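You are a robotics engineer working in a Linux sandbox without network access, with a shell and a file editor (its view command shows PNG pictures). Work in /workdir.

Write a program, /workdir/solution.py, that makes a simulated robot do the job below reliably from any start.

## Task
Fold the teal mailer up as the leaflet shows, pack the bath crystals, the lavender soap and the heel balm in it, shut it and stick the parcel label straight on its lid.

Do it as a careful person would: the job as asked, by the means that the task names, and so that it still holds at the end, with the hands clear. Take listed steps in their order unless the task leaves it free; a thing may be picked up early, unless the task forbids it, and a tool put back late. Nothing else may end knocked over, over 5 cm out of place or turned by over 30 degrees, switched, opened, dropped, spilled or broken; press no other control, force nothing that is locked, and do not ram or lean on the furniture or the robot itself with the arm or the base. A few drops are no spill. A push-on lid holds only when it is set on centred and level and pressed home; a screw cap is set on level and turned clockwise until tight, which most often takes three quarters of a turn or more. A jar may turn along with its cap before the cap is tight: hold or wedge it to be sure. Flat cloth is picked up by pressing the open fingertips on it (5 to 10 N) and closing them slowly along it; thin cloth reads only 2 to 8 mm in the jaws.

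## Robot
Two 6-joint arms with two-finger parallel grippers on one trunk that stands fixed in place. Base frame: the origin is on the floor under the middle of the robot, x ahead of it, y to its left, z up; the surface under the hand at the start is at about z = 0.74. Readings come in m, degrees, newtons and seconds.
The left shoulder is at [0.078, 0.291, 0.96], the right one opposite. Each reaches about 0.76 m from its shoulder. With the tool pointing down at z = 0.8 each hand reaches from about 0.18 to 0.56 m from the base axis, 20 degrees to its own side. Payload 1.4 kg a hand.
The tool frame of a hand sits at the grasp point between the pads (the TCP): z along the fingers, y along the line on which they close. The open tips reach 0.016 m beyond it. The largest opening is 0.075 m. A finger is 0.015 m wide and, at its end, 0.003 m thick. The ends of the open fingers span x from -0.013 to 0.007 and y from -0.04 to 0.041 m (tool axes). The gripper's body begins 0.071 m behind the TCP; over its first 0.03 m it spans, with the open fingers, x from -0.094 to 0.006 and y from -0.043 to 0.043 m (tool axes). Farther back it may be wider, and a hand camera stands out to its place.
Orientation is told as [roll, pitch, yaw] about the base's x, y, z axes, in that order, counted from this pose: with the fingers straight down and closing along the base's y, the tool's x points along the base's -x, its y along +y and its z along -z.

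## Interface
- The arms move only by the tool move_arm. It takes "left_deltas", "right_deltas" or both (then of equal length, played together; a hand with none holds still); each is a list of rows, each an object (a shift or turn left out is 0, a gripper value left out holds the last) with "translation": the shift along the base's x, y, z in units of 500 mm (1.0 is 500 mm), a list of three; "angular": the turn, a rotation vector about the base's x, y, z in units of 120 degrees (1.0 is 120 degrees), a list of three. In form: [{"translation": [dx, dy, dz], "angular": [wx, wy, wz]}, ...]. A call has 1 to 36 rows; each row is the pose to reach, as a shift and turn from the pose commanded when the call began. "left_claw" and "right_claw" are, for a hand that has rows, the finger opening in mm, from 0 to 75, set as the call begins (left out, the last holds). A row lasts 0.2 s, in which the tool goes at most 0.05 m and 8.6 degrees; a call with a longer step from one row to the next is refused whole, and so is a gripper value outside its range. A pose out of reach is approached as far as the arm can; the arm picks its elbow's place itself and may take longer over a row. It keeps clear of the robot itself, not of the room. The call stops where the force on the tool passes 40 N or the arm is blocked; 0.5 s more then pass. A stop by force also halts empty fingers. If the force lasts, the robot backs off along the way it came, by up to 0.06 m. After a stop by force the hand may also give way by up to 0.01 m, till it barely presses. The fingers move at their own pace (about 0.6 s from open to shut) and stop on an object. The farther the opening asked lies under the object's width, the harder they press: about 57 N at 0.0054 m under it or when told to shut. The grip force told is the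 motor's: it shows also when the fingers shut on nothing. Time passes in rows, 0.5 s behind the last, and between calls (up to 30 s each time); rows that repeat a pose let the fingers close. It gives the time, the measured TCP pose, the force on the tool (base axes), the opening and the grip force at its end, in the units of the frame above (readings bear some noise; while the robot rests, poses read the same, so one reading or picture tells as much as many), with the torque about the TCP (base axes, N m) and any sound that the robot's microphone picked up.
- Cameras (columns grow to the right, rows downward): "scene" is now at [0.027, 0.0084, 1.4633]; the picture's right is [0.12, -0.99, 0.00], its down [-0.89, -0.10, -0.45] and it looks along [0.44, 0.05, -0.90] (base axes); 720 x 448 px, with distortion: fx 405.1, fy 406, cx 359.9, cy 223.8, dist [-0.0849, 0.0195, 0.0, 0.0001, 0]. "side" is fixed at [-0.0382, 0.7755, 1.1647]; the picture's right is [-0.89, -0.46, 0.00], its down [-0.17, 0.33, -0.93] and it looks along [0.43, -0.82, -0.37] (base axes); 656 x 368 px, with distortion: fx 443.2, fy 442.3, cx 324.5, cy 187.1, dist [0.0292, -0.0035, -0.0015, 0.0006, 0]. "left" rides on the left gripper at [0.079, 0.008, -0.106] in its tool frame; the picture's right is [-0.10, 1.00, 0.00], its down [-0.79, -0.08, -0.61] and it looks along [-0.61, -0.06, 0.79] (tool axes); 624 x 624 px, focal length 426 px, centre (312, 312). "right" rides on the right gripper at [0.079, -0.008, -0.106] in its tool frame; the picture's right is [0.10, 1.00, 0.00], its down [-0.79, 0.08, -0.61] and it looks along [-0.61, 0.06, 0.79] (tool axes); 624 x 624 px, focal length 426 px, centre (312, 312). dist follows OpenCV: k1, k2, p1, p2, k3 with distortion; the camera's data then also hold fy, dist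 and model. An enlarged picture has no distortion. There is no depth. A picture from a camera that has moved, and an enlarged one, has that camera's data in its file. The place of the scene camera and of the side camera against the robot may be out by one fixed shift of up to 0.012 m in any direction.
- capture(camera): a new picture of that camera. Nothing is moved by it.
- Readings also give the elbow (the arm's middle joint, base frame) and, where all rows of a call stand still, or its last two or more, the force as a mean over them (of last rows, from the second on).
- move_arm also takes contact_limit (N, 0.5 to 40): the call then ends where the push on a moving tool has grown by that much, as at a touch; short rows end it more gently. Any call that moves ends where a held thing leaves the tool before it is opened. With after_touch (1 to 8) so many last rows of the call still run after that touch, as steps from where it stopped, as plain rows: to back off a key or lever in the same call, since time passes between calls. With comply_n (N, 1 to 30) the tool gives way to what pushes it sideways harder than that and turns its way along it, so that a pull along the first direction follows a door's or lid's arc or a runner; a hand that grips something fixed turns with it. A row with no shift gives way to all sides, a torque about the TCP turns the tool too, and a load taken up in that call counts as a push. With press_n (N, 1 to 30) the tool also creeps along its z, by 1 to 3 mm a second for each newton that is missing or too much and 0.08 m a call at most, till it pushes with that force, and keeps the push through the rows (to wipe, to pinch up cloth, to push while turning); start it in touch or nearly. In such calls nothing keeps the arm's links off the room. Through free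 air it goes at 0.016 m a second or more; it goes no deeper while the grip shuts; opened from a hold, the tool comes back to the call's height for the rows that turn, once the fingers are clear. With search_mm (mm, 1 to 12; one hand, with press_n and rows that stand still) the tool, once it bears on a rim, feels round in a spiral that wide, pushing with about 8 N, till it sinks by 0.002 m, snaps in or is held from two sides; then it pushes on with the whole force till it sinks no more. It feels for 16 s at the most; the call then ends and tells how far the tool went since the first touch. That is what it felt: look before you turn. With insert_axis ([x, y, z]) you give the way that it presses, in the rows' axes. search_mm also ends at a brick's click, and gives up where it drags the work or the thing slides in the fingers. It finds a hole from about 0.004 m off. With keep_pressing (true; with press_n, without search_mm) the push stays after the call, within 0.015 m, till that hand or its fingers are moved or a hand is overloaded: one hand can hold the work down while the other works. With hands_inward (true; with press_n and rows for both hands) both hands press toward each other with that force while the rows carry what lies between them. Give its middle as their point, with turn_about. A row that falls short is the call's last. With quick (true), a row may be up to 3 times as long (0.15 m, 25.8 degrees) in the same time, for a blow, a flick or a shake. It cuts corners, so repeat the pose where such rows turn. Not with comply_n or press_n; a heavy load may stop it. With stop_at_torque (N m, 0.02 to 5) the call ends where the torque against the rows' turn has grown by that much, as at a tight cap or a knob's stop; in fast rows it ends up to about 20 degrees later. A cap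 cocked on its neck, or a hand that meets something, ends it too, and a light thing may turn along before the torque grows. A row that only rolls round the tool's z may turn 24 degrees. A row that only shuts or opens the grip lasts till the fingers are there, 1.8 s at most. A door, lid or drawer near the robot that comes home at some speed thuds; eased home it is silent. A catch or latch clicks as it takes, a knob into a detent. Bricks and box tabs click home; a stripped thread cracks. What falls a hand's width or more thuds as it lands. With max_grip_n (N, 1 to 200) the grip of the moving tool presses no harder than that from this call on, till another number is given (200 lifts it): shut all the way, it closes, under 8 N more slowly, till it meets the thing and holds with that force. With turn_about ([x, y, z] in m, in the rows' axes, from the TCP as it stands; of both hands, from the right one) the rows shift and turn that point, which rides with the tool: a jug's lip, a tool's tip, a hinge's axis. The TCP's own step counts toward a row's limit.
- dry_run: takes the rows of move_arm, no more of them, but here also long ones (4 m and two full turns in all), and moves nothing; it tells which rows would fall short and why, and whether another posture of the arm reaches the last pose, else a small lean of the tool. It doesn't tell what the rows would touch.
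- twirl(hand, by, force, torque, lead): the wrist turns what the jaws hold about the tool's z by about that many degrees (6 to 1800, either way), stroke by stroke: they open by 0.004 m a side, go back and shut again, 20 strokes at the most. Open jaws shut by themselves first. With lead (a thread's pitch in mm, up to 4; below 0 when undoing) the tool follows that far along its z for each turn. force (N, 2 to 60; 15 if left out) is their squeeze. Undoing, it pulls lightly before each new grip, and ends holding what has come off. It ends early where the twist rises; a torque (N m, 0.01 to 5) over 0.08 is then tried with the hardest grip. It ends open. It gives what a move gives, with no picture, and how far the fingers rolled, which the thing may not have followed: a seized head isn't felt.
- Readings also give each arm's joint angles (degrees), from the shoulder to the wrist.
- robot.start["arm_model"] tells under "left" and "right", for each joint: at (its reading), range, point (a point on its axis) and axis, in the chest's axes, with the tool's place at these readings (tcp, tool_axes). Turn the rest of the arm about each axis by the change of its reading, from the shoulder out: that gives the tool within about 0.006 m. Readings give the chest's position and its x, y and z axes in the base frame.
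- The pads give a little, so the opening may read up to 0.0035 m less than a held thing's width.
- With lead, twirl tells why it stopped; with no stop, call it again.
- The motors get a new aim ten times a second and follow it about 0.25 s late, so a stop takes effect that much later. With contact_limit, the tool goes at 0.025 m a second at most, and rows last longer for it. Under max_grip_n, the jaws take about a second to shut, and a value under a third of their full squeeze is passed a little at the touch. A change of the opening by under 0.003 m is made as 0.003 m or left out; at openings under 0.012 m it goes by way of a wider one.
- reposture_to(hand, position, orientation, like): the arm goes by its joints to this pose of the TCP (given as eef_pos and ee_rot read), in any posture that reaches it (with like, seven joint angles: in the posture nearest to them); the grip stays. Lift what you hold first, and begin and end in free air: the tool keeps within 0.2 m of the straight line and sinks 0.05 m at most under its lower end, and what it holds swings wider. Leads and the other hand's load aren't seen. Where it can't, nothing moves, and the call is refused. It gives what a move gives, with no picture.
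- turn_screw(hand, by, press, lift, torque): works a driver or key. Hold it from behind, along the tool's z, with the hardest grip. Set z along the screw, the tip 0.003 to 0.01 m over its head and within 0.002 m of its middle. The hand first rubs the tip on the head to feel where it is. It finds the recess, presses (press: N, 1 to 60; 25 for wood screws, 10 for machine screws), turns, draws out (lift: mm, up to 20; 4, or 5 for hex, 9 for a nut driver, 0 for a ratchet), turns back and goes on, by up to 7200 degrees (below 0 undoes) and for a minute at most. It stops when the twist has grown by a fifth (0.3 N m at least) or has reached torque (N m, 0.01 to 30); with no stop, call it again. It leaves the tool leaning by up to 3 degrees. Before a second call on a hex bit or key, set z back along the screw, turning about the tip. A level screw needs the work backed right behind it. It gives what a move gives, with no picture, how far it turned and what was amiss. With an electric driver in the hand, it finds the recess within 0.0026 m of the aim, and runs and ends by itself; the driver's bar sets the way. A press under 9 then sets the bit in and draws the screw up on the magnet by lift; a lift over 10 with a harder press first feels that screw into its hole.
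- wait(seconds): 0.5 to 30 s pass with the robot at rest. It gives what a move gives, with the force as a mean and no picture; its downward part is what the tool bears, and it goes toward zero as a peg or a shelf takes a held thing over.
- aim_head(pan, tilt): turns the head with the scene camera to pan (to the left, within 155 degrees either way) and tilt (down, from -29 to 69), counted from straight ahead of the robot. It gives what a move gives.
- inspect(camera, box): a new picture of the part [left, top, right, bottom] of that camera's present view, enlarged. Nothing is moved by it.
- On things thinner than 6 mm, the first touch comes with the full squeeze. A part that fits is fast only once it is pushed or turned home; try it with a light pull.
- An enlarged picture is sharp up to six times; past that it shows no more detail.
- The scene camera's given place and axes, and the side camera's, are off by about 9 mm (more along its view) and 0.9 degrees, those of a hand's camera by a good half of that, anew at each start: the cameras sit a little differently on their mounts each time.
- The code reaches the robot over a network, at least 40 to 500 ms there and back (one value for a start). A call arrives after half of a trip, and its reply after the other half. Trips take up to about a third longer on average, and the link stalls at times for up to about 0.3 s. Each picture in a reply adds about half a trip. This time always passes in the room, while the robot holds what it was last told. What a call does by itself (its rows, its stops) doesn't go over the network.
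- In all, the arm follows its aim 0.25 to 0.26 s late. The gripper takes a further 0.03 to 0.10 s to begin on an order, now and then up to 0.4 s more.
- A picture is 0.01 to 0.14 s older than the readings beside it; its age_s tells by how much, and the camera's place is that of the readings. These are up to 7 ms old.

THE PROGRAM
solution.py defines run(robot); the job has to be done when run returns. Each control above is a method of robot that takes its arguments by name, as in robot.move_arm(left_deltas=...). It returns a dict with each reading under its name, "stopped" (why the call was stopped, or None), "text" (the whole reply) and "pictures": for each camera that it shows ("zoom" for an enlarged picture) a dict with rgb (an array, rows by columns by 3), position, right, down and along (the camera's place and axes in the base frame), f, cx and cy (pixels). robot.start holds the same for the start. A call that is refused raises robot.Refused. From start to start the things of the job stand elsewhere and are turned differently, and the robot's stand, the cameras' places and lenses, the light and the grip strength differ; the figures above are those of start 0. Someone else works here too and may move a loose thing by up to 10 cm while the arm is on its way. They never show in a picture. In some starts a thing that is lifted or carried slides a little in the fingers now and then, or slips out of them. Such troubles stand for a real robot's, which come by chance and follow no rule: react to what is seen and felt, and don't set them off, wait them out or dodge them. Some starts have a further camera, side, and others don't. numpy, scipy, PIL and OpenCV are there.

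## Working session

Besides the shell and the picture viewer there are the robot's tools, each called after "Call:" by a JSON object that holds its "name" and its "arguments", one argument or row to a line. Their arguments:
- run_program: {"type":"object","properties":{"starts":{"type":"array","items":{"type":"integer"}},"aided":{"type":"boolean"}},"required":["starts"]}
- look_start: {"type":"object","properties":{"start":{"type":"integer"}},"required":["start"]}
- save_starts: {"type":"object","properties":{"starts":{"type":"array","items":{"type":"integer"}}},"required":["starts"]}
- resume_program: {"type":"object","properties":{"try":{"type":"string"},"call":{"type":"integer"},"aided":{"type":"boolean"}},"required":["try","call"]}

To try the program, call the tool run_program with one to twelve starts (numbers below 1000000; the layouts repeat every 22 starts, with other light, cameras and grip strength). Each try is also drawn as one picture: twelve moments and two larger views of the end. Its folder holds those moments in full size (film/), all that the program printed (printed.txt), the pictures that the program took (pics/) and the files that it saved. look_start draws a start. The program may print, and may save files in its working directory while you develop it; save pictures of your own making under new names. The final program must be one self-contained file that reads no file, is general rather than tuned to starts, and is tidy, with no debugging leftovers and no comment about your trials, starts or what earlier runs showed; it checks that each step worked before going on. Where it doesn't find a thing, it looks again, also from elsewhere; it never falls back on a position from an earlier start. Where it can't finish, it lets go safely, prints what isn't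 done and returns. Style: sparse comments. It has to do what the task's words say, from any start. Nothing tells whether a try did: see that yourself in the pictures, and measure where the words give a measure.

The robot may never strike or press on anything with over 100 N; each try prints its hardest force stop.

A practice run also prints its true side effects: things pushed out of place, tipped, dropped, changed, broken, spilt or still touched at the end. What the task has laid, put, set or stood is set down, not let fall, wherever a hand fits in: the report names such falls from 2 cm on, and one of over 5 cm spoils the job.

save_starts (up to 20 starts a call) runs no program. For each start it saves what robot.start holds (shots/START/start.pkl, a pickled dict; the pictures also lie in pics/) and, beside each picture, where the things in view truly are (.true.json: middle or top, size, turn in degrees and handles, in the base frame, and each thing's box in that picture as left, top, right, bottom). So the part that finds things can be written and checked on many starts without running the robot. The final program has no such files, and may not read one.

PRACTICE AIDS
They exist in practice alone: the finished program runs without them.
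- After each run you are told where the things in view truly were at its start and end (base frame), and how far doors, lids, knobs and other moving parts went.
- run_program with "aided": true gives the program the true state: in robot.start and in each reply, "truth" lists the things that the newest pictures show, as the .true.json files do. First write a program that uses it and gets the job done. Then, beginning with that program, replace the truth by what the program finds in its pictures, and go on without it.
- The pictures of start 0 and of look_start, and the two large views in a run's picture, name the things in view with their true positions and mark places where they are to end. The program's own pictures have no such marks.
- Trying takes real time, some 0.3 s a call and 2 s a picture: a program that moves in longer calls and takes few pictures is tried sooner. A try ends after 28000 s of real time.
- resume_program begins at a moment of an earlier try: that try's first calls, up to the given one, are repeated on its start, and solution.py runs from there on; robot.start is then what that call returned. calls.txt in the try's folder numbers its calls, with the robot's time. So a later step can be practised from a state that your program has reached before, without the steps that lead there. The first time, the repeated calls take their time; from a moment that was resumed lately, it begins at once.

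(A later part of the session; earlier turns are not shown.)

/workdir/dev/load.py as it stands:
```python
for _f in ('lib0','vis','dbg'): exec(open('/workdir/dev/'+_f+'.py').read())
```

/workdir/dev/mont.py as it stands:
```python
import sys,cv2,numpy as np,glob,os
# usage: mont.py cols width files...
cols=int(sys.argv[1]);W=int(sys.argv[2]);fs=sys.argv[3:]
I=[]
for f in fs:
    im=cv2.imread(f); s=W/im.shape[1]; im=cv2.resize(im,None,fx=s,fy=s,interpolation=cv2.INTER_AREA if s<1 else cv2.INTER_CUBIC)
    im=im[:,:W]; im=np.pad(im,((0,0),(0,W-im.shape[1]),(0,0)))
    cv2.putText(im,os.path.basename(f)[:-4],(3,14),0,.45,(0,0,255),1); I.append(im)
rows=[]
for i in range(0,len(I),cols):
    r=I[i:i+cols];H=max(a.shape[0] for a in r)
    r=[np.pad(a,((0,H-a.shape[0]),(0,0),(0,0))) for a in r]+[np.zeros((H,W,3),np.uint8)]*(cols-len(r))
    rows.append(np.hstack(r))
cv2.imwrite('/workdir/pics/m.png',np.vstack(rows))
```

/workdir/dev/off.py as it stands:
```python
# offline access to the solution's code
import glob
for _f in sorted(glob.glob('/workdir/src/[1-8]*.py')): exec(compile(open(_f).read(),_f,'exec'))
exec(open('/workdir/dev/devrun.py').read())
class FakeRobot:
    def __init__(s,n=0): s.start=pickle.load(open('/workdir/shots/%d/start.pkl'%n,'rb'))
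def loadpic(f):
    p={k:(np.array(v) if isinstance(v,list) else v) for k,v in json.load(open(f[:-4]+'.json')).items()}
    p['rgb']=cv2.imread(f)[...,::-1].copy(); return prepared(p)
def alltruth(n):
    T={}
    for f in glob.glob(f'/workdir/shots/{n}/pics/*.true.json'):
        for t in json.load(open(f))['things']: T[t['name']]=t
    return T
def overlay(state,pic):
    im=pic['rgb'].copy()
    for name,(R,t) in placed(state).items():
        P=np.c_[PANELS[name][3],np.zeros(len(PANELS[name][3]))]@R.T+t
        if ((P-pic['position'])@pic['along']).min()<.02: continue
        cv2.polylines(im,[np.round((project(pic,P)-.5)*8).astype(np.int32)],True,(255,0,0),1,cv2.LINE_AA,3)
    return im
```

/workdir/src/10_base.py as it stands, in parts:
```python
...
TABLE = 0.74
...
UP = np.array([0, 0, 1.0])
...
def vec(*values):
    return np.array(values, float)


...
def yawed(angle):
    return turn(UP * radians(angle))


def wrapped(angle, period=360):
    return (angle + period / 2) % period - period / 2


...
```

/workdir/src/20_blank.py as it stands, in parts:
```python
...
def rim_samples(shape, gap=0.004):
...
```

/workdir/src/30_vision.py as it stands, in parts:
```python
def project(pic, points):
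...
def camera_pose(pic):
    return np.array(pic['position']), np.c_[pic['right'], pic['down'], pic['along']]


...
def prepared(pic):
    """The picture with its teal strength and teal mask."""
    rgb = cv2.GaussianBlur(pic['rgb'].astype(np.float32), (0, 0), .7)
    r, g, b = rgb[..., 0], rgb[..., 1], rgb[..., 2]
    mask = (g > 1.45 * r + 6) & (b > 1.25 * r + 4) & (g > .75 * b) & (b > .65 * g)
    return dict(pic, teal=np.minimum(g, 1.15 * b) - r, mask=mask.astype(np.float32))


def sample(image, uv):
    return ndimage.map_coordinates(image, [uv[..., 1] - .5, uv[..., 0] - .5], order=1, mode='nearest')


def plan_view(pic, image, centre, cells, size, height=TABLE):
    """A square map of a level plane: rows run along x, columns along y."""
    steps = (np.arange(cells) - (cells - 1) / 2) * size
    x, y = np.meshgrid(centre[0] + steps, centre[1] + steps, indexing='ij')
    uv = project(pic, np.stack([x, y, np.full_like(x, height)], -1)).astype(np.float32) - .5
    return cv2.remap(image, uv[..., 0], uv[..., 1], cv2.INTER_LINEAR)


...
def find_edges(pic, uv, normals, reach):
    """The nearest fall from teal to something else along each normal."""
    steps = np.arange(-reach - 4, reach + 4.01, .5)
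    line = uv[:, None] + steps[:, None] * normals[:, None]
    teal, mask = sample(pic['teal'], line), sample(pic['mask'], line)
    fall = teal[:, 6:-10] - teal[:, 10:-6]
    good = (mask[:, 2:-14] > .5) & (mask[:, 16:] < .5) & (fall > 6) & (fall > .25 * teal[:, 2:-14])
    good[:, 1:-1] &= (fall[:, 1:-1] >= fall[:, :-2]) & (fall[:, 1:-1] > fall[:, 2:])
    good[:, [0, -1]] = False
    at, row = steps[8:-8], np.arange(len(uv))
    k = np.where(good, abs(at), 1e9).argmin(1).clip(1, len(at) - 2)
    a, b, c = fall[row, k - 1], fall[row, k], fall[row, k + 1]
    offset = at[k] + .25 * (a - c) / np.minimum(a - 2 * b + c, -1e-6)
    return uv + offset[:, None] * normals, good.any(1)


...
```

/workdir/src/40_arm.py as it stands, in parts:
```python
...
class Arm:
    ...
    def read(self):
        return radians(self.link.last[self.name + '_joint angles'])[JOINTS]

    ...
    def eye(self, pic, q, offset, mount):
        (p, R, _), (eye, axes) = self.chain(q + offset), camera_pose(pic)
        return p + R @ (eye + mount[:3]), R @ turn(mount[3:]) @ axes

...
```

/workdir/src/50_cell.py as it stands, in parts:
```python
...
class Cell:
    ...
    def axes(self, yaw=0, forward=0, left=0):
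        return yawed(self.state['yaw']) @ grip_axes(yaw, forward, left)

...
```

Call:
{"name": "resume_program", "arguments": {
  "try": "073_start0",
  "call": 549,
  "aided": true
}}

```text
start 0: the program crashed; ended at 1364 s after 30 calls; force stops 0; side effects: gift label is still touched; picture: runs/076_start0/film.png
truly, at the start (base frame, m): teal mailer middle [0.345, 0.034, 0.741], turned -94.0 degrees; bath crystals middle [0.48, 0.276, 0.748], turned -140.0 degrees; teal mailer inside top [0.349, 0.034, 0.743], turned -94.0 degrees; lavender soap middle [0.407, 0.4, 0.748], turned 60.0 degrees; heel balm middle [0.299, -0.25, 0.748], turned -10.0 degrees; parcel label middle [0.506, -0.308, 0.815], turned -117.0 degrees; teal mailer right front ear middle [0.249, -0.081, 0.741], turned to -0.0 degrees (shut 90.0, open 0.0); teal mailer right outer wall middle [0.338, -0.096, 0.741], turned to -0.0 degrees (shut 90.0, open 0.0); teal mailer right wall top middle [0.335, -0.13, 0.741], turned to 0.0 degrees (shut 90.0, open 0.0); teal mailer front wall middle [0.255, 0.04, 0.741], turned to 0.0 degrees (shut 90.0, open 0.0); teal mailer left front ear middle [0.264, 0.161, 0.741], turned to -0.0 degrees (shut 90.0, open 0.0); teal mailer left outer wall middle [0.353, 0.164, 0.741], turned to -0.0 degrees (shut 90.0, open 0.0); teal mailer right inner wall middle [0.333, -0.165, 0.741], turned to 0.0 degrees (shut 90.0, open 0.0); teal mailer left wall top middle [0.356, 0.199, 0.741], turned to 0.0 degrees (shut 90.0, open 0.0); teal mailer left inner wall middle [0.358, 0.233, 0.741], turned to 0.0 degrees (shut 90.0, open 0.0); teal mailer right back ear middle [0.427, -0.092, 0.741], turned to 0.0 degrees (shut 90.0, open 0.0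)
truly, at the end (base frame, m): teal mailer middle [0.392, 0.017, 0.741], turned -91.0 degrees; bath crystals middle [0.48, 0.276, 0.748], turned -140.0 degrees; lavender soap middle [0.407, 0.4, 0.748], turned 60.0 degrees; heel balm middle [0.299, -0.25, 0.748], turned -10.0 degrees; parcel label middle [0.393, -0.001, 0.804], turned -91.0 degrees; teal mailer lid middle [0.393, 0.017, 0.802], turned to 91.5 degrees (shut 90.0, open 0.0); teal mailer back wall middle [0.45, 0.016, 0.773], turned to 90.8 degrees (shut 90.0, open 0.0); teal mailer tuck flap middle [0.336, 0.018, 0.772], turned to 88.1 degrees (shut 90.0, open 0.0); teal mailer front wall middle [0.333, 0.018, 0.773], turned to 89.4 degrees (shut 90.0, open 0.0); teal mailer right wall top middle [0.39, -0.078, 0.805], turned to 88.7 degrees (shut 90.0, open 0.0); teal mailer right lid wing middle [0.391, -0.071, 0.779], turned to 89.1 degrees (shut 90.0, open 0.0); teal mailer right inner wall middle [0.39, -0.075, 0.774], turned to 90.7 degrees (shut 90.0, open 0.0); teal mailer left wall top middle [0.394, 0.112, 0.805], turned to 79.4 degrees (shut 90.0, open 0.0); teal mailer right outer wall middle [0.39, -0.082, 0.773], turned to 89.6 degrees (shut 90.0, open 0.0); teal mailer left inner wall middle [0.394, 0.108, 0.775], turned to 99.9 degrees (shut 90.0, open 0.0); teal mailer right front ear middle [0.357, -0.078, 0.772], turned to 89.5 degrees (shut 90.0, open 0.0)
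truly, parts that move: teal mailer right front ear turns from 90 (shut) to 0 (open) degrees: -0 at the start, -0 to 89.5 on the way, 89.5 at the end; teal mailer right outer wall turns from 90 (shut) to 0 (open) degrees: -0 at the start, -0 to 89.6 on the way, 89.6 at the end; teal mailer right wall top turns from 90 (shut) to 0 (open) degrees: 0 at the start, 0 to 88.7 on the way, 88.7 at the end; teal mailer front wall turns from 90 (shut) to 0 (open) degrees: 0 at the start, 0 to 89.4 on the way, 89.4 at the end; teal mailer left front ear turns from 90 (shut) to 0 (open) degrees: -0 at the start, -0 to -0 on the way, -0 at the end; teal mailer left outer wall turns from 90 (shut) to 0 (open) degrees: -0 at the start, -0 to 89.7 on the way, 89.7 at the end; teal mailer right inner wall turns from 90 (shut) to 0 (open) degrees: 0 at the start, 0 to 90.7 on the way, 90.7 at the end; teal mailer left wall top turns from 90 (shut) to 0 (open) degrees: 0 at the start, 0 to 79.4 on the way, 79.4 at the end
60 r -24,-17,140 at -24,-18,139 F0,1,-1 w0.2  () 
561 r -37,-17,69 at -37,-17,73 F0,0,1 w0.2  () 
[([0.385, 0.003, 0.81], -91.0, 2, [0.076, 0.1, 0.0], [0.803, 0.817], {})]
563 l 18,-17,130 at 17,-16,131 F0,1,0 w49.9  (383,20,-1.0) 
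564 l 18,-17,78 at 18,-18,78 F0,-0,1 w49.9  (383,20,-1.0) 
565 l 18,-17,66 at 11,-14,65 F-1,1,16 w49.7  (383,20,-1.0) 
566 l 18,-17,66 at 11,-14,65 F-1,1,16 w49.7  (383,20,-1.0) 
[([0.385, 0.003, 0.81], -91.0, 2, [0.076, 0.1, 0.0], [0.803, 0.817], {})]
568 l 5,-17,66 at -1,-11,65 F1,1,18 w49.9  (383,20,-1.0) 
569 l 5,-17,66 at -1,-11,65 F2,1,19 w49.9  (383,20,-1.0) 
CK held 569 | est (384,22,-0.3)  | true (383,20,-1.0) 
570 r -34,-17,77 at -34,-17,76 F-1,0,-1 w16.3  (383,20,-1.0) 
571 r -34,-17,77 at -34,-16,76 F0,1,-2 w16.3  (383,20,-1.0) 
[([0.384, 0.003, 0.808], -91.0, 2, [0.076, 0.1, 0.0], [0.803, 0.813], {})]
573 r -50,-17,77 at -50,-16,78 F1,0,-0 w16.3  (383,20,-1.0) 
[([0.384, 0.003, 0.804], -91.0, 2, [0.076, 0.1, 0.0], [0.802, 0.806], {})]
575 r -69,-17,80 at -70,-17,80 F1,0,-1 w16.3  (383,20,-1.0) 
[([0.384, 0.003, 0.804], -91.0, 2, [0.076, 0.1, 0.0], [0.802, 0.806], {})]
577 r -69,-17,150 at -69,-15,152 F1,-1,-2 w16.3  (383,20,-1.0) 
578 r -111,-442,210 at -51,-32,153 F-0,-0,1 w74.8 stopped in row 3 (left hand): the arm was blocked (hand on the other arm); the commanded pose is now the measured one (392,17,-1.0)  right hand out of reach, approached as far as the arm can: row 3 (row 3: the arm would meet the other arm; short by 0.01 m and 2.0 degrees)
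579 l 5,-17,66 at 7,-15,63 F1,1,16 w49.9  (392,17,-1.0) 
Traceback (most recent call last):
  File "solution.py", line 1060, in run
    job.rise(R,.15); job.park(R)
                     ~~~~~~~~^^^
  File "solution.py", line 561, in park
    arm.swing(vec(.27, .42 * arm.side, .95), grip_axes(), opening=.075)
    ~~~~~~~~~^^^^^^^^^^^^^^^^^^^^^^^^^^^^^^^^^^^^^^^^^^^^^^^^^^^^^^^^^^
  File "solution.py", line 526, in swing
    self.free(plan, opening, tolerance)
    ~~~~~~~~~^^^^^^^^^^^^^^^^^^^^^^^^^^
  File "solution.py", line 500, in free
    raise Trouble(f'the {self.name} arm was stopped: {stop}')
<run_path>.Trouble: the right arm was stopped: stopped in row 3 (left hand): the arm was blocked (hand on the other arm); the commanded pose is now the measured one
```

```bash
cd /workdir; python3 dev/mont.py 3 430 $(ls runs/076_start0/pics/*zoom.png | tail -5)
```

```text
(no output)
```

View /workdir/pics/m.png

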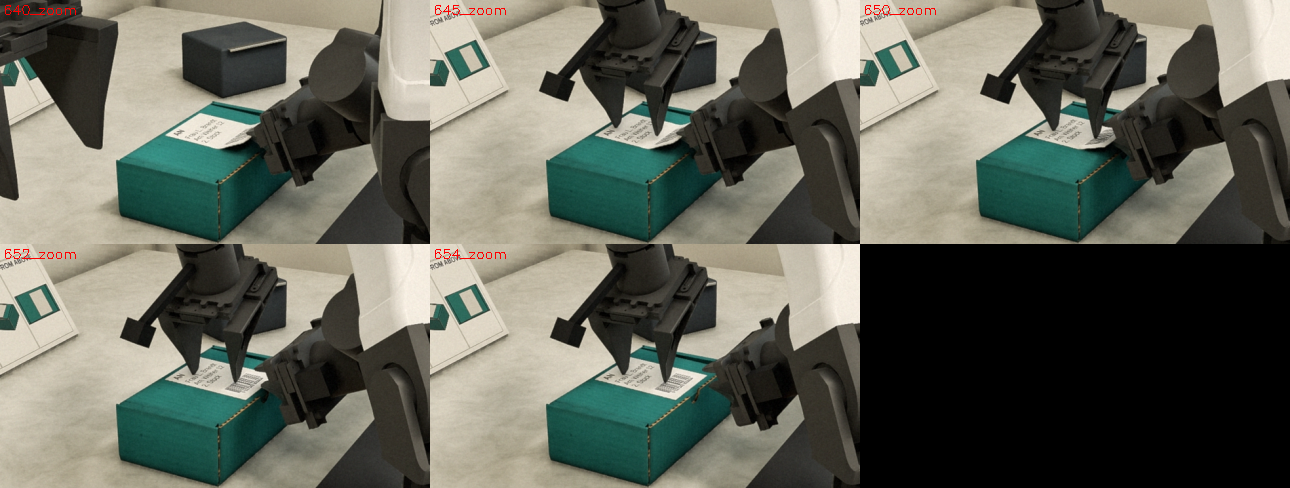

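```bash
cd /workdir; python3 dev/lay.py >/dev/null
```

```text
(no output)
```

View /workdir/pics/m.png

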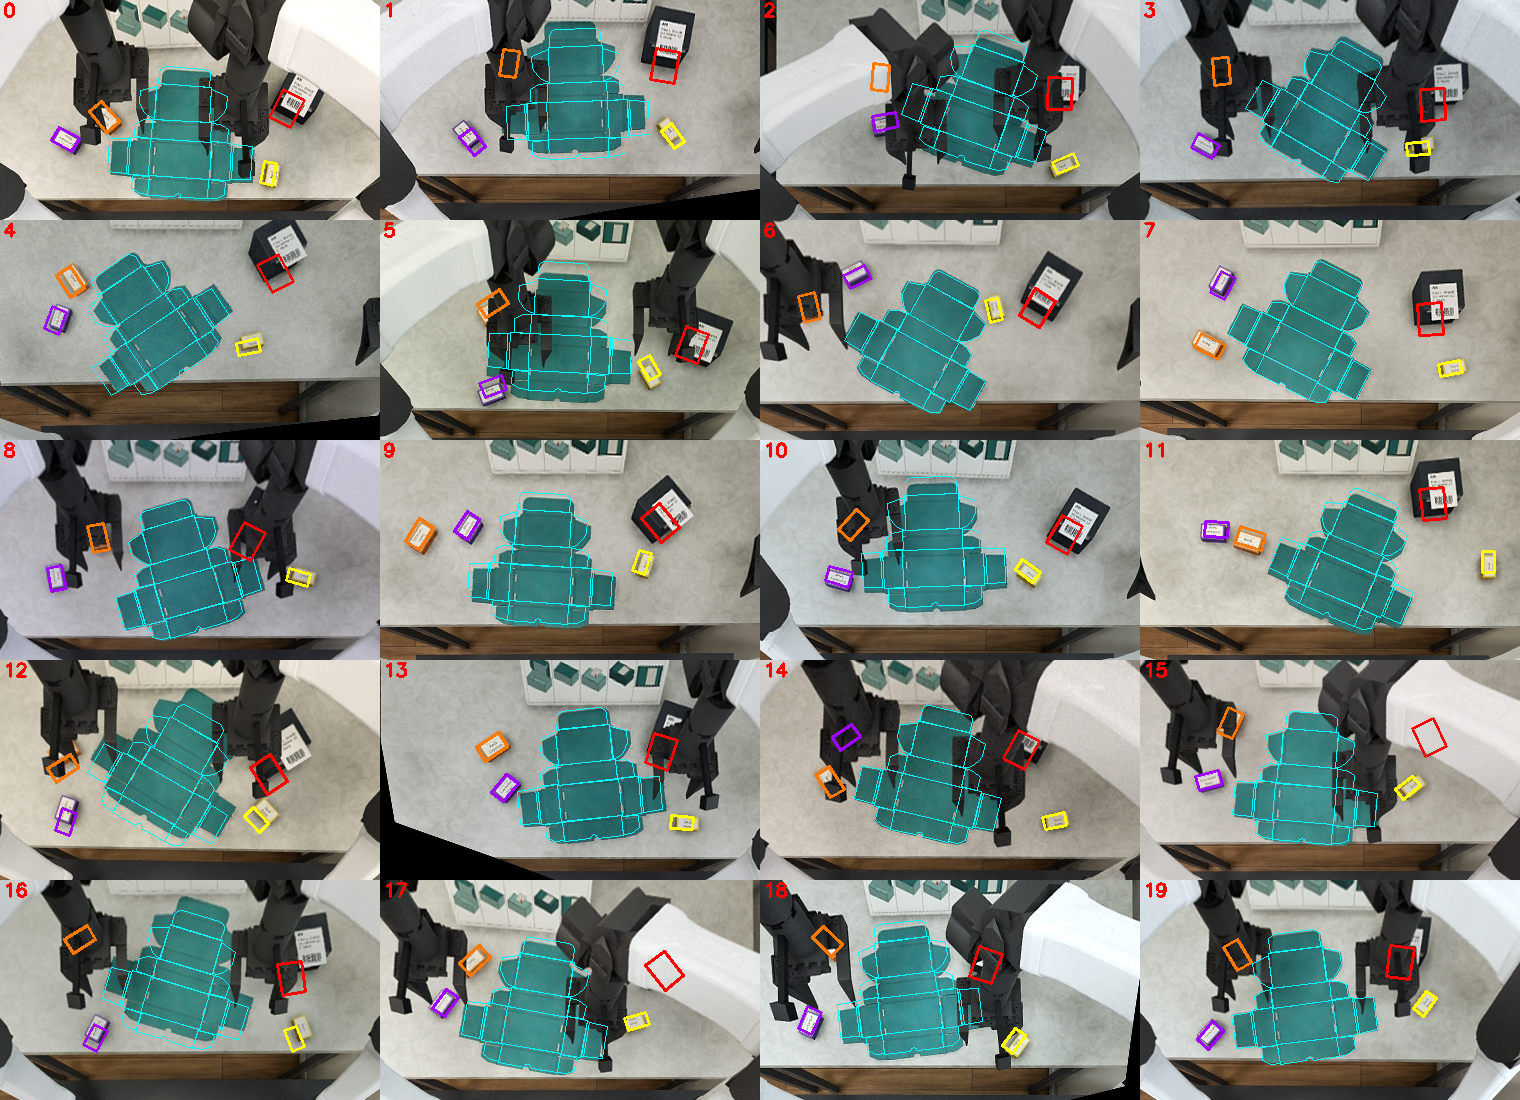

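```bash
cd /workdir; cat > dev/t.py <<'EOF'
exec(open('/workdir/dev/off.py').read())
tiles=[]
for n in range(20):
    st=pickle.load(open(f'shots/{n}/start.pkl','rb')); T=alltruth(n); row=[]
    pic=st['pictures']['scene']
    for k in ('bath crystals','lavender soap','heel balm','parcel label'):
        u=project(pic,vec(*T[k]['centre'])); h=48 if 'label' in k else 36
        im=cv2.getRectSubPix(pic['rgb'],(2*h,2*h),tuple(map(float,u)))
        row.append(cv2.resize(im,(150,150),interpolation=cv2.INTER_CUBIC))
    tiles.append(np.vstack(row))
im=np.vstack([np.hstack(tiles[:10]),np.hstack(tiles[10:])])
cv2.imwrite('pics/m.png',im[...,::-1])
print({k:v for k,v in T['bath crystals'].items()})
EOF
python3 dev/t.py
```

```text
{'name': 'bath crystals', 'centre': [0.613, 0.298, 0.748], 'size': [0.085, 0.052, 0.016], 'yaw': 31.0, 'tilt': 0, 'foot_top_z': [0.74, 0.756], 'box': [402, 320, 450, 390]}
```

View /workdir/pics/m.png

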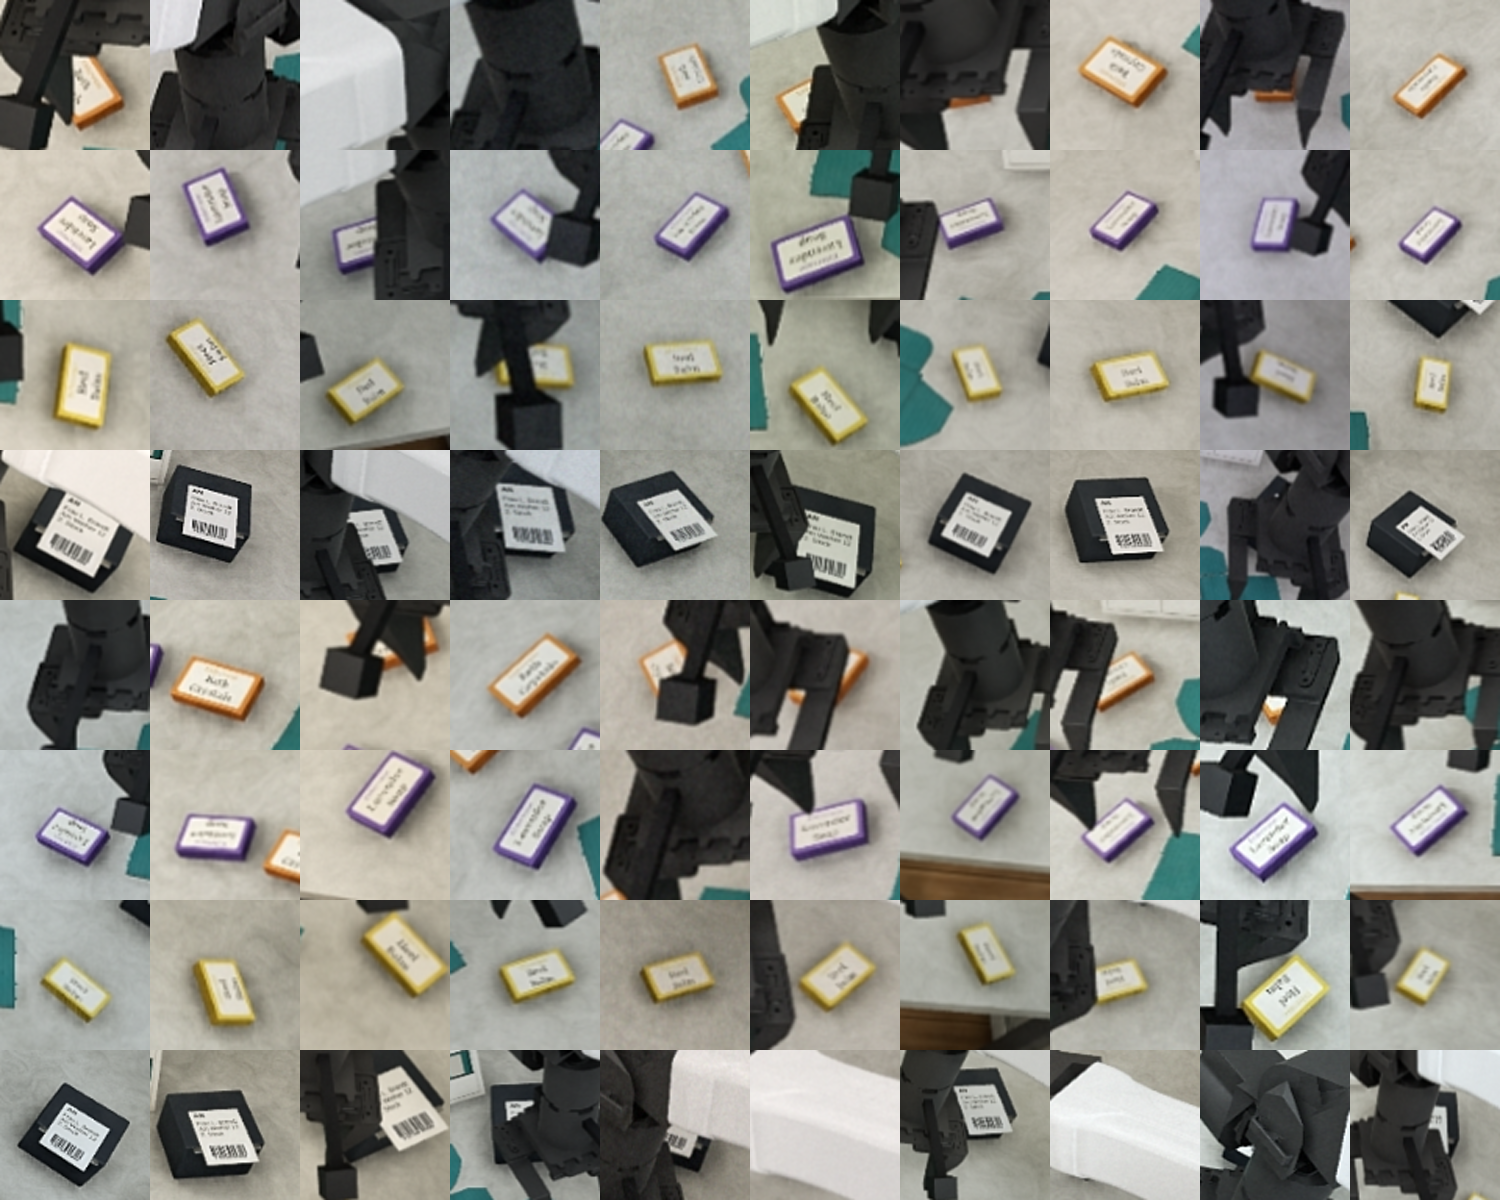

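```bash
cd /workdir; cat > src/35_things.py <<'EOF'
CARTONS = {'heel balm': (vec(.070, .040, .016), 53), 'bath crystals': (vec(.085, .052, .016), 27),
           'lavender soap': (vec(.075, .048, .017), 266)}
LABEL = vec(.100, .076, 0)
FEEDER = vec(.118, .120, .075)
CORNERS = vec(*[(u, v, z) for u in (-.5, .5) for v in (-.5, .5) for z in (0, 1)])


class Block:
    """An upright box: the middle of its underside, its turn and its size."""

    def __init__(self, foot, yaw, size):
        self.foot, self.yaw, self.size = np.array(foot, float), yaw, size

    def at(self, *point):
        return self.foot + yawed(self.yaw) @ vec(*point)

    def corners(self):
        return self.foot + CORNERS * self.size @ yawed(self.yaw).T

    def gaps(self, points):
        """How far each point is from the block."""
        local = (points - self.foot) @ yawed(self.yaw) - UP * self.size / 2
        return norm(np.maximum(abs(local) - self.size / 2, 0), axis=-1)


def balanced(pic):
    """Hue, saturation and brightness, with the pale surroundings as neutral and of brightness 1."""
    rgb = cv2.GaussianBlur(pic['rgb'].astype(np.float32), (0, 0), .6)
    top = rgb.max(2)
    pale = (top - rgb.min(2) < .3 * top) & (top > .55 * np.percentile(top, 90))
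    return cv2.cvtColor(rgb / (np.median(rgb[pale], 0) if pale.any() else np.float32(200)), cv2.COLOR_RGB2HSV).transpose(2, 0, 1)


def on_level(pic, uv, height):
    """Where the rays of these pixels meet a level plane."""
    want = (uv - (pic['cx'], pic['cy'])) / pic['f']
    ray, (eye, axes) = want, camera_pose(pic)
    for _ in range(6):
        rays = np.c_[ray, np.ones(len(ray))] @ axes.T
        ray = ray + (uv - project(pic, eye + rays)) / pic['f']
    return eye + rays * ((height - eye[2]) / np.minimum(rays[:, 2], -1e-3))[:, None]


def find_carton(pic, name, floor=TABLE, slack=.002):
    """The carton whose outline best fits a patch of its colour, or None."""
    size, colour = CARTONS[name]
    hue, saturation, brightness = balanced(pic)
    mask = (abs(wrapped(hue - colour)) < (13 if colour < 90 else 30)) & (saturation > .33) & (brightness > .12)
    mask = cv2.morphologyEx(mask.astype(np.uint8), cv2.MORPH_CLOSE, np.ones((3, 3), np.uint8))
    angles = radians(np.arange(0, 360, 10))
    normals, best = np.array([cos(angles), sin(angles)]), (slack, None)
    for contour in cv2.findContours(mask, cv2.RETR_EXTERNAL, cv2.CHAIN_APPROX_NONE)[0]:
        hull = cv2.convexHull(contour)[:, 0]
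        top = on_level(pic, hull + .5, floor + size[2] / 2)
        centre, (a, b), yaw = cv2.minAreaRect(top[:, :2].astype(np.float32))
        inside = cv2.fillConvexPoly(np.zeros_like(mask), hull, 1) > 0
        if not .6 < a * b / (size[0] * size[1]) < 2.4 or (saturation[inside] < .25).mean() < .15:
            continue
        reach, scale = ((hull + .5) @ normals).max(0), norm(top[0] - pic['position']) / pic['f']

        def misses(x):
            seen = (project(pic, Block((x[0], x[1], floor), x[2], size).corners()) @ normals).max(0)
            return np.r_[(seen - reach) * scale + x[3], x[3] * 2]

        for start in (yaw, yaw + 90):
            fit = optimize.least_squares(misses, [*centre, start, 0], x_scale=[.01, .01, 10, .01])
            if np.sqrt(np.mean(fit.fun ** 2)) < best[0]:
                best = (np.sqrt(np.mean(fit.fun ** 2)), Block((*fit.x[:2], floor), fit.x[2], size))
    return best[1]


def spot_label(pic, centre=(.5, 0), size=.004, cells=301):
    """Rough place of a white sheet that has the dark feeder round its far end, or None."""
    height, half, best = TABLE + FEEDER[2], 25, (.62, None)
    brightness = plan_view(pic, balanced(pic)[2], centre, cells, size, height)
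    light, dark = (brightness > .5).astype(np.float32), ((brightness < .42) & (brightness > 0)).astype(np.float32)
    grid = np.mgrid[-half:half + 1, -half:half + 1].transpose(1, 2, 0) * size
    for yaw in range(-75, 76, 5):
        u, v = (grid @ yawed(yaw)[:2, :2]).transpose(2, 0, 1)
        beyond = np.maximum(abs(u) - LABEL[0] / 2, abs(v) - LABEL[1] / 2)
        sheet, rim = beyond < -.002, (beyond > .003) & (beyond < .018) & (u > -.012)
        score = cv2.filter2D(light, -1, sheet / sheet.sum()) * cv2.filter2D(dark, -1, rim / rim.sum())
        if score.max() > best[0]:
            cell = np.array(np.unravel_index(score.argmax(), score.shape))
            best = (score.max(), Block((*(centre + (cell - (cells - 1) / 2) * size), height), yaw, LABEL))
    return best[1]


def fit_label(pic, label):
    """Lay the label's outline on the falls from white to a darker ground; None if too few are found."""
    grey = cv2.GaussianBlur(pic['rgb'][..., 0].astype(np.float32), (0, 0), .8)
    rim, normals = rim_samples(CORNERS[[0, 4, 6, 2], :2] * LABEL[:2], .003)
    for reach in (.008, .005, .003, .003):
        steps = np.arange(-reach - .002, reach + .002, .00025)
        line = sample(grey, project(pic, label.foot + (rim[:, None] + steps[:, None] * normals[:, None]) @ yawed(label.yaw).T))
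        outside = np.maximum.accumulate(line[:, ::-1], 1)[:, ::-1]
        fall = outside[:, :-8] - outside[:, 8:]
        ok, out = fall.max(1) > .3 * np.percentile(line, 90), steps[4:-4][fall.argmax(1)]
        if ok.mean() < .45:
            return None
        J = np.c_[normals[:, :2], np.cross(rim, normals)[:, 2], np.ones(len(rim))][ok]
        x = optimize.least_squares(lambda x: np.r_[J @ x - out[ok], x[3]], np.zeros(4), loss='cauchy', f_scale=reach / 5).x
        label = Block(label.at(x[0], x[1], 0), label.yaw + degrees(x[2]), LABEL)
    return label if (abs(J @ x - out[ok]) < .0015).sum() > .4 * len(rim) else None
EOF
cat > dev/t.py <<'EOF'
exec(open('/workdir/dev/off.py').read())
for n in range(20):
    st=pickle.load(open(f'shots/{n}/start.pkl','rb')); T=alltruth(n); o=f'{n:2d}'
    pic=prepared(st['pictures']['scene']); t0=time.time()
    for k in CARTONS:
        b=find_carton(pic,k)
        o+=' | '+('%5.0f %4.0f %4.0f'%(*(b.foot-T[k]['centre'])[:2]*1e3,wrapped(b.yaw-T[k]['yaw'],180)) if b else '       -       ')
    l=spot_label(pic); k='parcel label'
    for b in (l,l and fit_label(pic,l)):
        o+=' | '+('%5.0f %4.0f %4.1f'%(*(b.foot-T[k]['centre'])[:2]*1e3,wrapped(b.yaw-T[k]['yaw']-90)) if b else '       -       ')
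    print(o,'%.1f'%(time.time()-t0))
EOF
python3 dev/t.py
```

```text
 0 |   -11   -6    1 |        -        |        -        |  -166  212 27.0 |        -        0.9
 1 |    15   18   -1 |        -        |        -        |    17   19  0.0 |        -        0.8
 2 |        -        |        -        |        -        |  -258  418  1.0 |        -        0.9
 3 |        -        |        -        |        -        |    14   -8 -3.0 |        -        0.8
 4 |        -        |    -1  -19    2 |        -        |    14   -4  2.0 |        -        0.9
 5 |   -34    3    0 |        -        |   -30    2   -0 |   -46  145 11.0 |        -        0.8
 6 |        -        |        -        |        -        |     5   -6 -3.0 |        -        0.8
 7 |        -        |     3    2    0 |        -        |     0   -4 -4.0 |        -        0.9
 8 |        -        |        -        |        -        |  -113  443 44.0 |        -        1.2
 9 |        -        |   -19  -16    0 |        -        |   -15   -4  5.0 |        -        0.9
10 |   -21   -1   -1 |        -        |        -        |   -19   -2  0.0 |        -        1.0
11 |        -        |   -19    4    0 |        -        |   -21    9 -1.0 |        -        1.0
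12 |    24  -29   -1 |        -        |        -        |    37  -38  2.0 |        -        1.0
13 |        -        |    -6  -12    2 |        -        |  -164   -9  8.0 |        -        0.9
14 |        -        |        -        |        -        |  -485 -152 103.0 |        -        0.9
15 |        -        |        -        |        -        |  -289  245 -30.0 |        -        0.9
16 |        -        |        -        |        -        |    41  -20  1.0 |        -        0.7
17 |        -        |        -        |        -        |  -115  670 -28.0 |        -        0.9
18 |   -19  -11   -0 |        -        |        -        |  -285   21 19.0 |        -        1.0
19 |        -        |        -        |        -        |  -142  459 13.0 |        -        0.9
```

```bash
cd /workdir; cat > dev/t.py <<'EOF'
exec(open('/workdir/dev/off.py').read())
tiles=[]
for n in (1,4,7,9,11,13,16,18):
    st=pickle.load(open(f'shots/{n}/start.pkl','rb')); T=alltruth(n); row=[]
    pic=st['pictures']['scene']; h,s,v=balanced(pic)
    for k in CARTONS:
        u=project(pic,vec(*T[k]['centre'])); x,y=int(u[0]),int(u[1]); w=np.s_[max(y-35,0):y+35,max(x-35,0):x+35]
        m=(s[w]>.25)&(v[w]>.3)&(abs(wrapped(h[w]-CARTONS[k][1]))<25)
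        print(n,k,np.percentile(h[w][m],(10,50,90)).round() if m.any() else '',np.percentile(s[w][m],(50,90)).round(2) if m.any() else '',end=' | ')
        row.append(cv2.resize(np.clip(s[w]*400,0,255).astype(np.uint8),(140,140),interpolation=0))
    print(); tiles.append(np.vstack(row))
cv2.imwrite('pics/m.png',np.hstack(tiles))
EOF
python3 dev/t.py
```

```text
1 heel balm [45. 49. 51.] [0.47 0.79] | 1 bath crystals   | 1 lavender soap [260. 262. 264.] [0.35 0.58] | 
4 heel balm [46. 49. 51.] [0.44 0.68] | 4 bath crystals [25. 30. 32.] [0.41 0.76] | 4 lavender soap [257. 260. 262.] [0.43 0.55] | 
7 heel balm [46. 50. 52.] [0.42 0.66] | 7 bath crystals [26. 32. 34.] [0.46 0.79] | 7 lavender soap [261. 263. 265.] [0.43 0.56] | 
9 heel balm [46. 49. 50.] [0.35 0.65] | 9 bath crystals [25. 28. 31.] [0.51 0.83] | 9 lavender soap [261. 262. 264.] [0.41 0.56] | 
11 heel balm [44. 47. 50.] [0.49 0.75] | 11 bath crystals [24. 28. 30.] [0.5  0.79] | 11 lavender soap [261. 262. 264.] [0.45 0.54] | 
13 heel balm [46. 49. 50.] [0.41 0.65] | 13 bath crystals [24. 28. 30.] [0.51 0.83] | 13 lavender soap [256. 259. 260.] [0.41 0.58] | 
16 heel balm [29. 30. 50.] [0.6  0.66] | 16 bath crystals   | 16 lavender soap [260. 261. 263.] [0.37 0.51] | 
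18 heel balm [47. 50. 51.] [0.42 0.63] | 18 bath crystals [25. 29. 32.] [0.5  0.67] | 18 lavender soap [257. 260. 263.] [0.41 0.57] | 
```

View /workdir/pics/m.png

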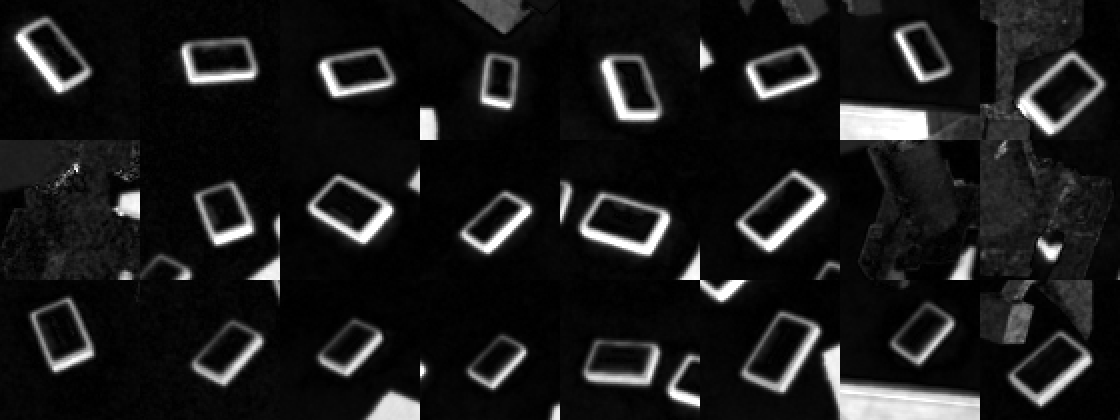

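```bash
cd /workdir; python3 - <<'EOF'
s=open('src/35_things.py').read()
s=s.replace(".016), 53)",".016), 49)").replace(".016), 27)",".016), 28)").replace(".017), 266)",".017), 261)")
s=s.replace("< (13 if colour < 90 else 30)) & (saturation > .33)","< (10 if colour < 90 else 25)) & (saturation > .15)")
s=s.replace("(saturation[inside] < .25).mean() < .15","not .15 < mask[inside].mean() < .85")
s=s.replace("x[3], x[3] * 2]","x[3], x[3]]")
s=s.replace("fall = outside[:, :-8] - outside[:, 8:]","fall = outside[:, :-16] - outside[:, 16:]").replace("steps[4:-4]","steps[8:-8]").replace("np.arange(-reach - .002, reach + .002, .00025)","np.arange(-reach - .002, reach + .002, .0002)")
open('src/35_things.py','w').write(s)
EOF
cat > dev/t.py <<'EOF'
exec(open('/workdir/dev/off.py').read())
for n in range(20):
    st=pickle.load(open(f'shots/{n}/start.pkl','rb')); T=alltruth(n); o=f'{n:2d}'
    pic=prepared(st['pictures']['scene']); t0=time.time()
    for k in CARTONS:
        b=find_carton(pic,k)
        o+=' | '+('%5.0f %4.0f %4.0f'%(*(b.foot-T[k]['centre'])[:2]*1e3,wrapped(b.yaw-T[k]['yaw'],180)) if b else '       -       ')
    l=spot_label(pic); k='parcel label'
    for b in (l,l and fit_label(pic,l)):
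        o+=' | '+('%5.0f %4.0f %4.1f'%(*(b.foot-T[k]['centre'])[:2]*1e3,wrapped(b.yaw-T[k]['yaw']-90)) if b else '       -       ')
    print(o,'%.1f'%(time.time()-t0))
EOF
python3 dev/t.py
```

```text
 0 |   -11   -7    1 |        -        |   -11  -12    1 |  -166  212 27.0 |        -        1.2
 1 |    16   18   -2 |        -        |    18   16    0 |    17   19  0.0 |    13   18 -0.2 1.1
 2 |   -16   17   -0 |        -        |        -        |  -258  418  1.0 |        -        1.0
 3 |        -        |        -        |        -        |    14   -8 -3.0 |    13   -9 -0.1 1.2
 4 |    13   -9    1 |    -0  -18    3 |     1  -22    2 |    14   -4  2.0 |    12   -5  0.8 1.3
 5 |   -34    3    0 |        -        |   -29    2   -0 |   -46  145 11.0 |        -        1.1
 6 |     1   -3    2 |        -        |    -0    4    5 |     5   -6 -3.0 |     1   -4  0.3 1.1
 7 |    -3   -5   -3 |     3    2   -0 |     6    0   -0 |     0   -4 -4.0 |     0   -7 -0.1 1.3
 8 |    -1  -11    1 |        -        |    -1   -3   -1 |  -113  443 44.0 |        -        1.1
 9 |   -16   -8    2 |   -19  -16    1 |   -19  -13   -0 |   -15   -4  5.0 |   -18   -7 -0.1 1.2
10 |   -19   -2   -0 |        -        |   -18   -5    1 |   -19   -2  0.0 |   -22    1  0.1 1.4
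11 |   -22    8   -0 |   -19    4   -0 |   -19    4   -1 |   -21    9 -1.0 |   -23    6  0.3 1.3
12 |    24  -29   -1 |        -        |    34   -7    0 |    37  -38  2.0 |        -        1.3
13 |    -7  -11   -2 |    -6  -12    2 |    -7  -12   -0 |  -164   -9  8.0 |        -        1.2
14 |    -5   -2   -1 |        -        |        -        |  -485 -152 103.0 |        -        1.0
15 |    -4  -13   -3 |        -        |    -7   -7   -1 |  -289  245 -30.0 |        -        1.0
16 |    29  -19   -1 |        -        |    25  -10    1 |    41  -20  1.0 |    34  -21 -0.3 1.0
17 |        -        |        -        |   -10    5    0 |  -115  670 -28.0 |        -        1.1
18 |   -19  -11    0 |        -        |   -20  -10    2 |  -285   21 19.0 |        -        1.0
19 |    -3    3   -3 |        -        |     4   -6   -0 |  -142  459 13.0 |        -        0.9
```

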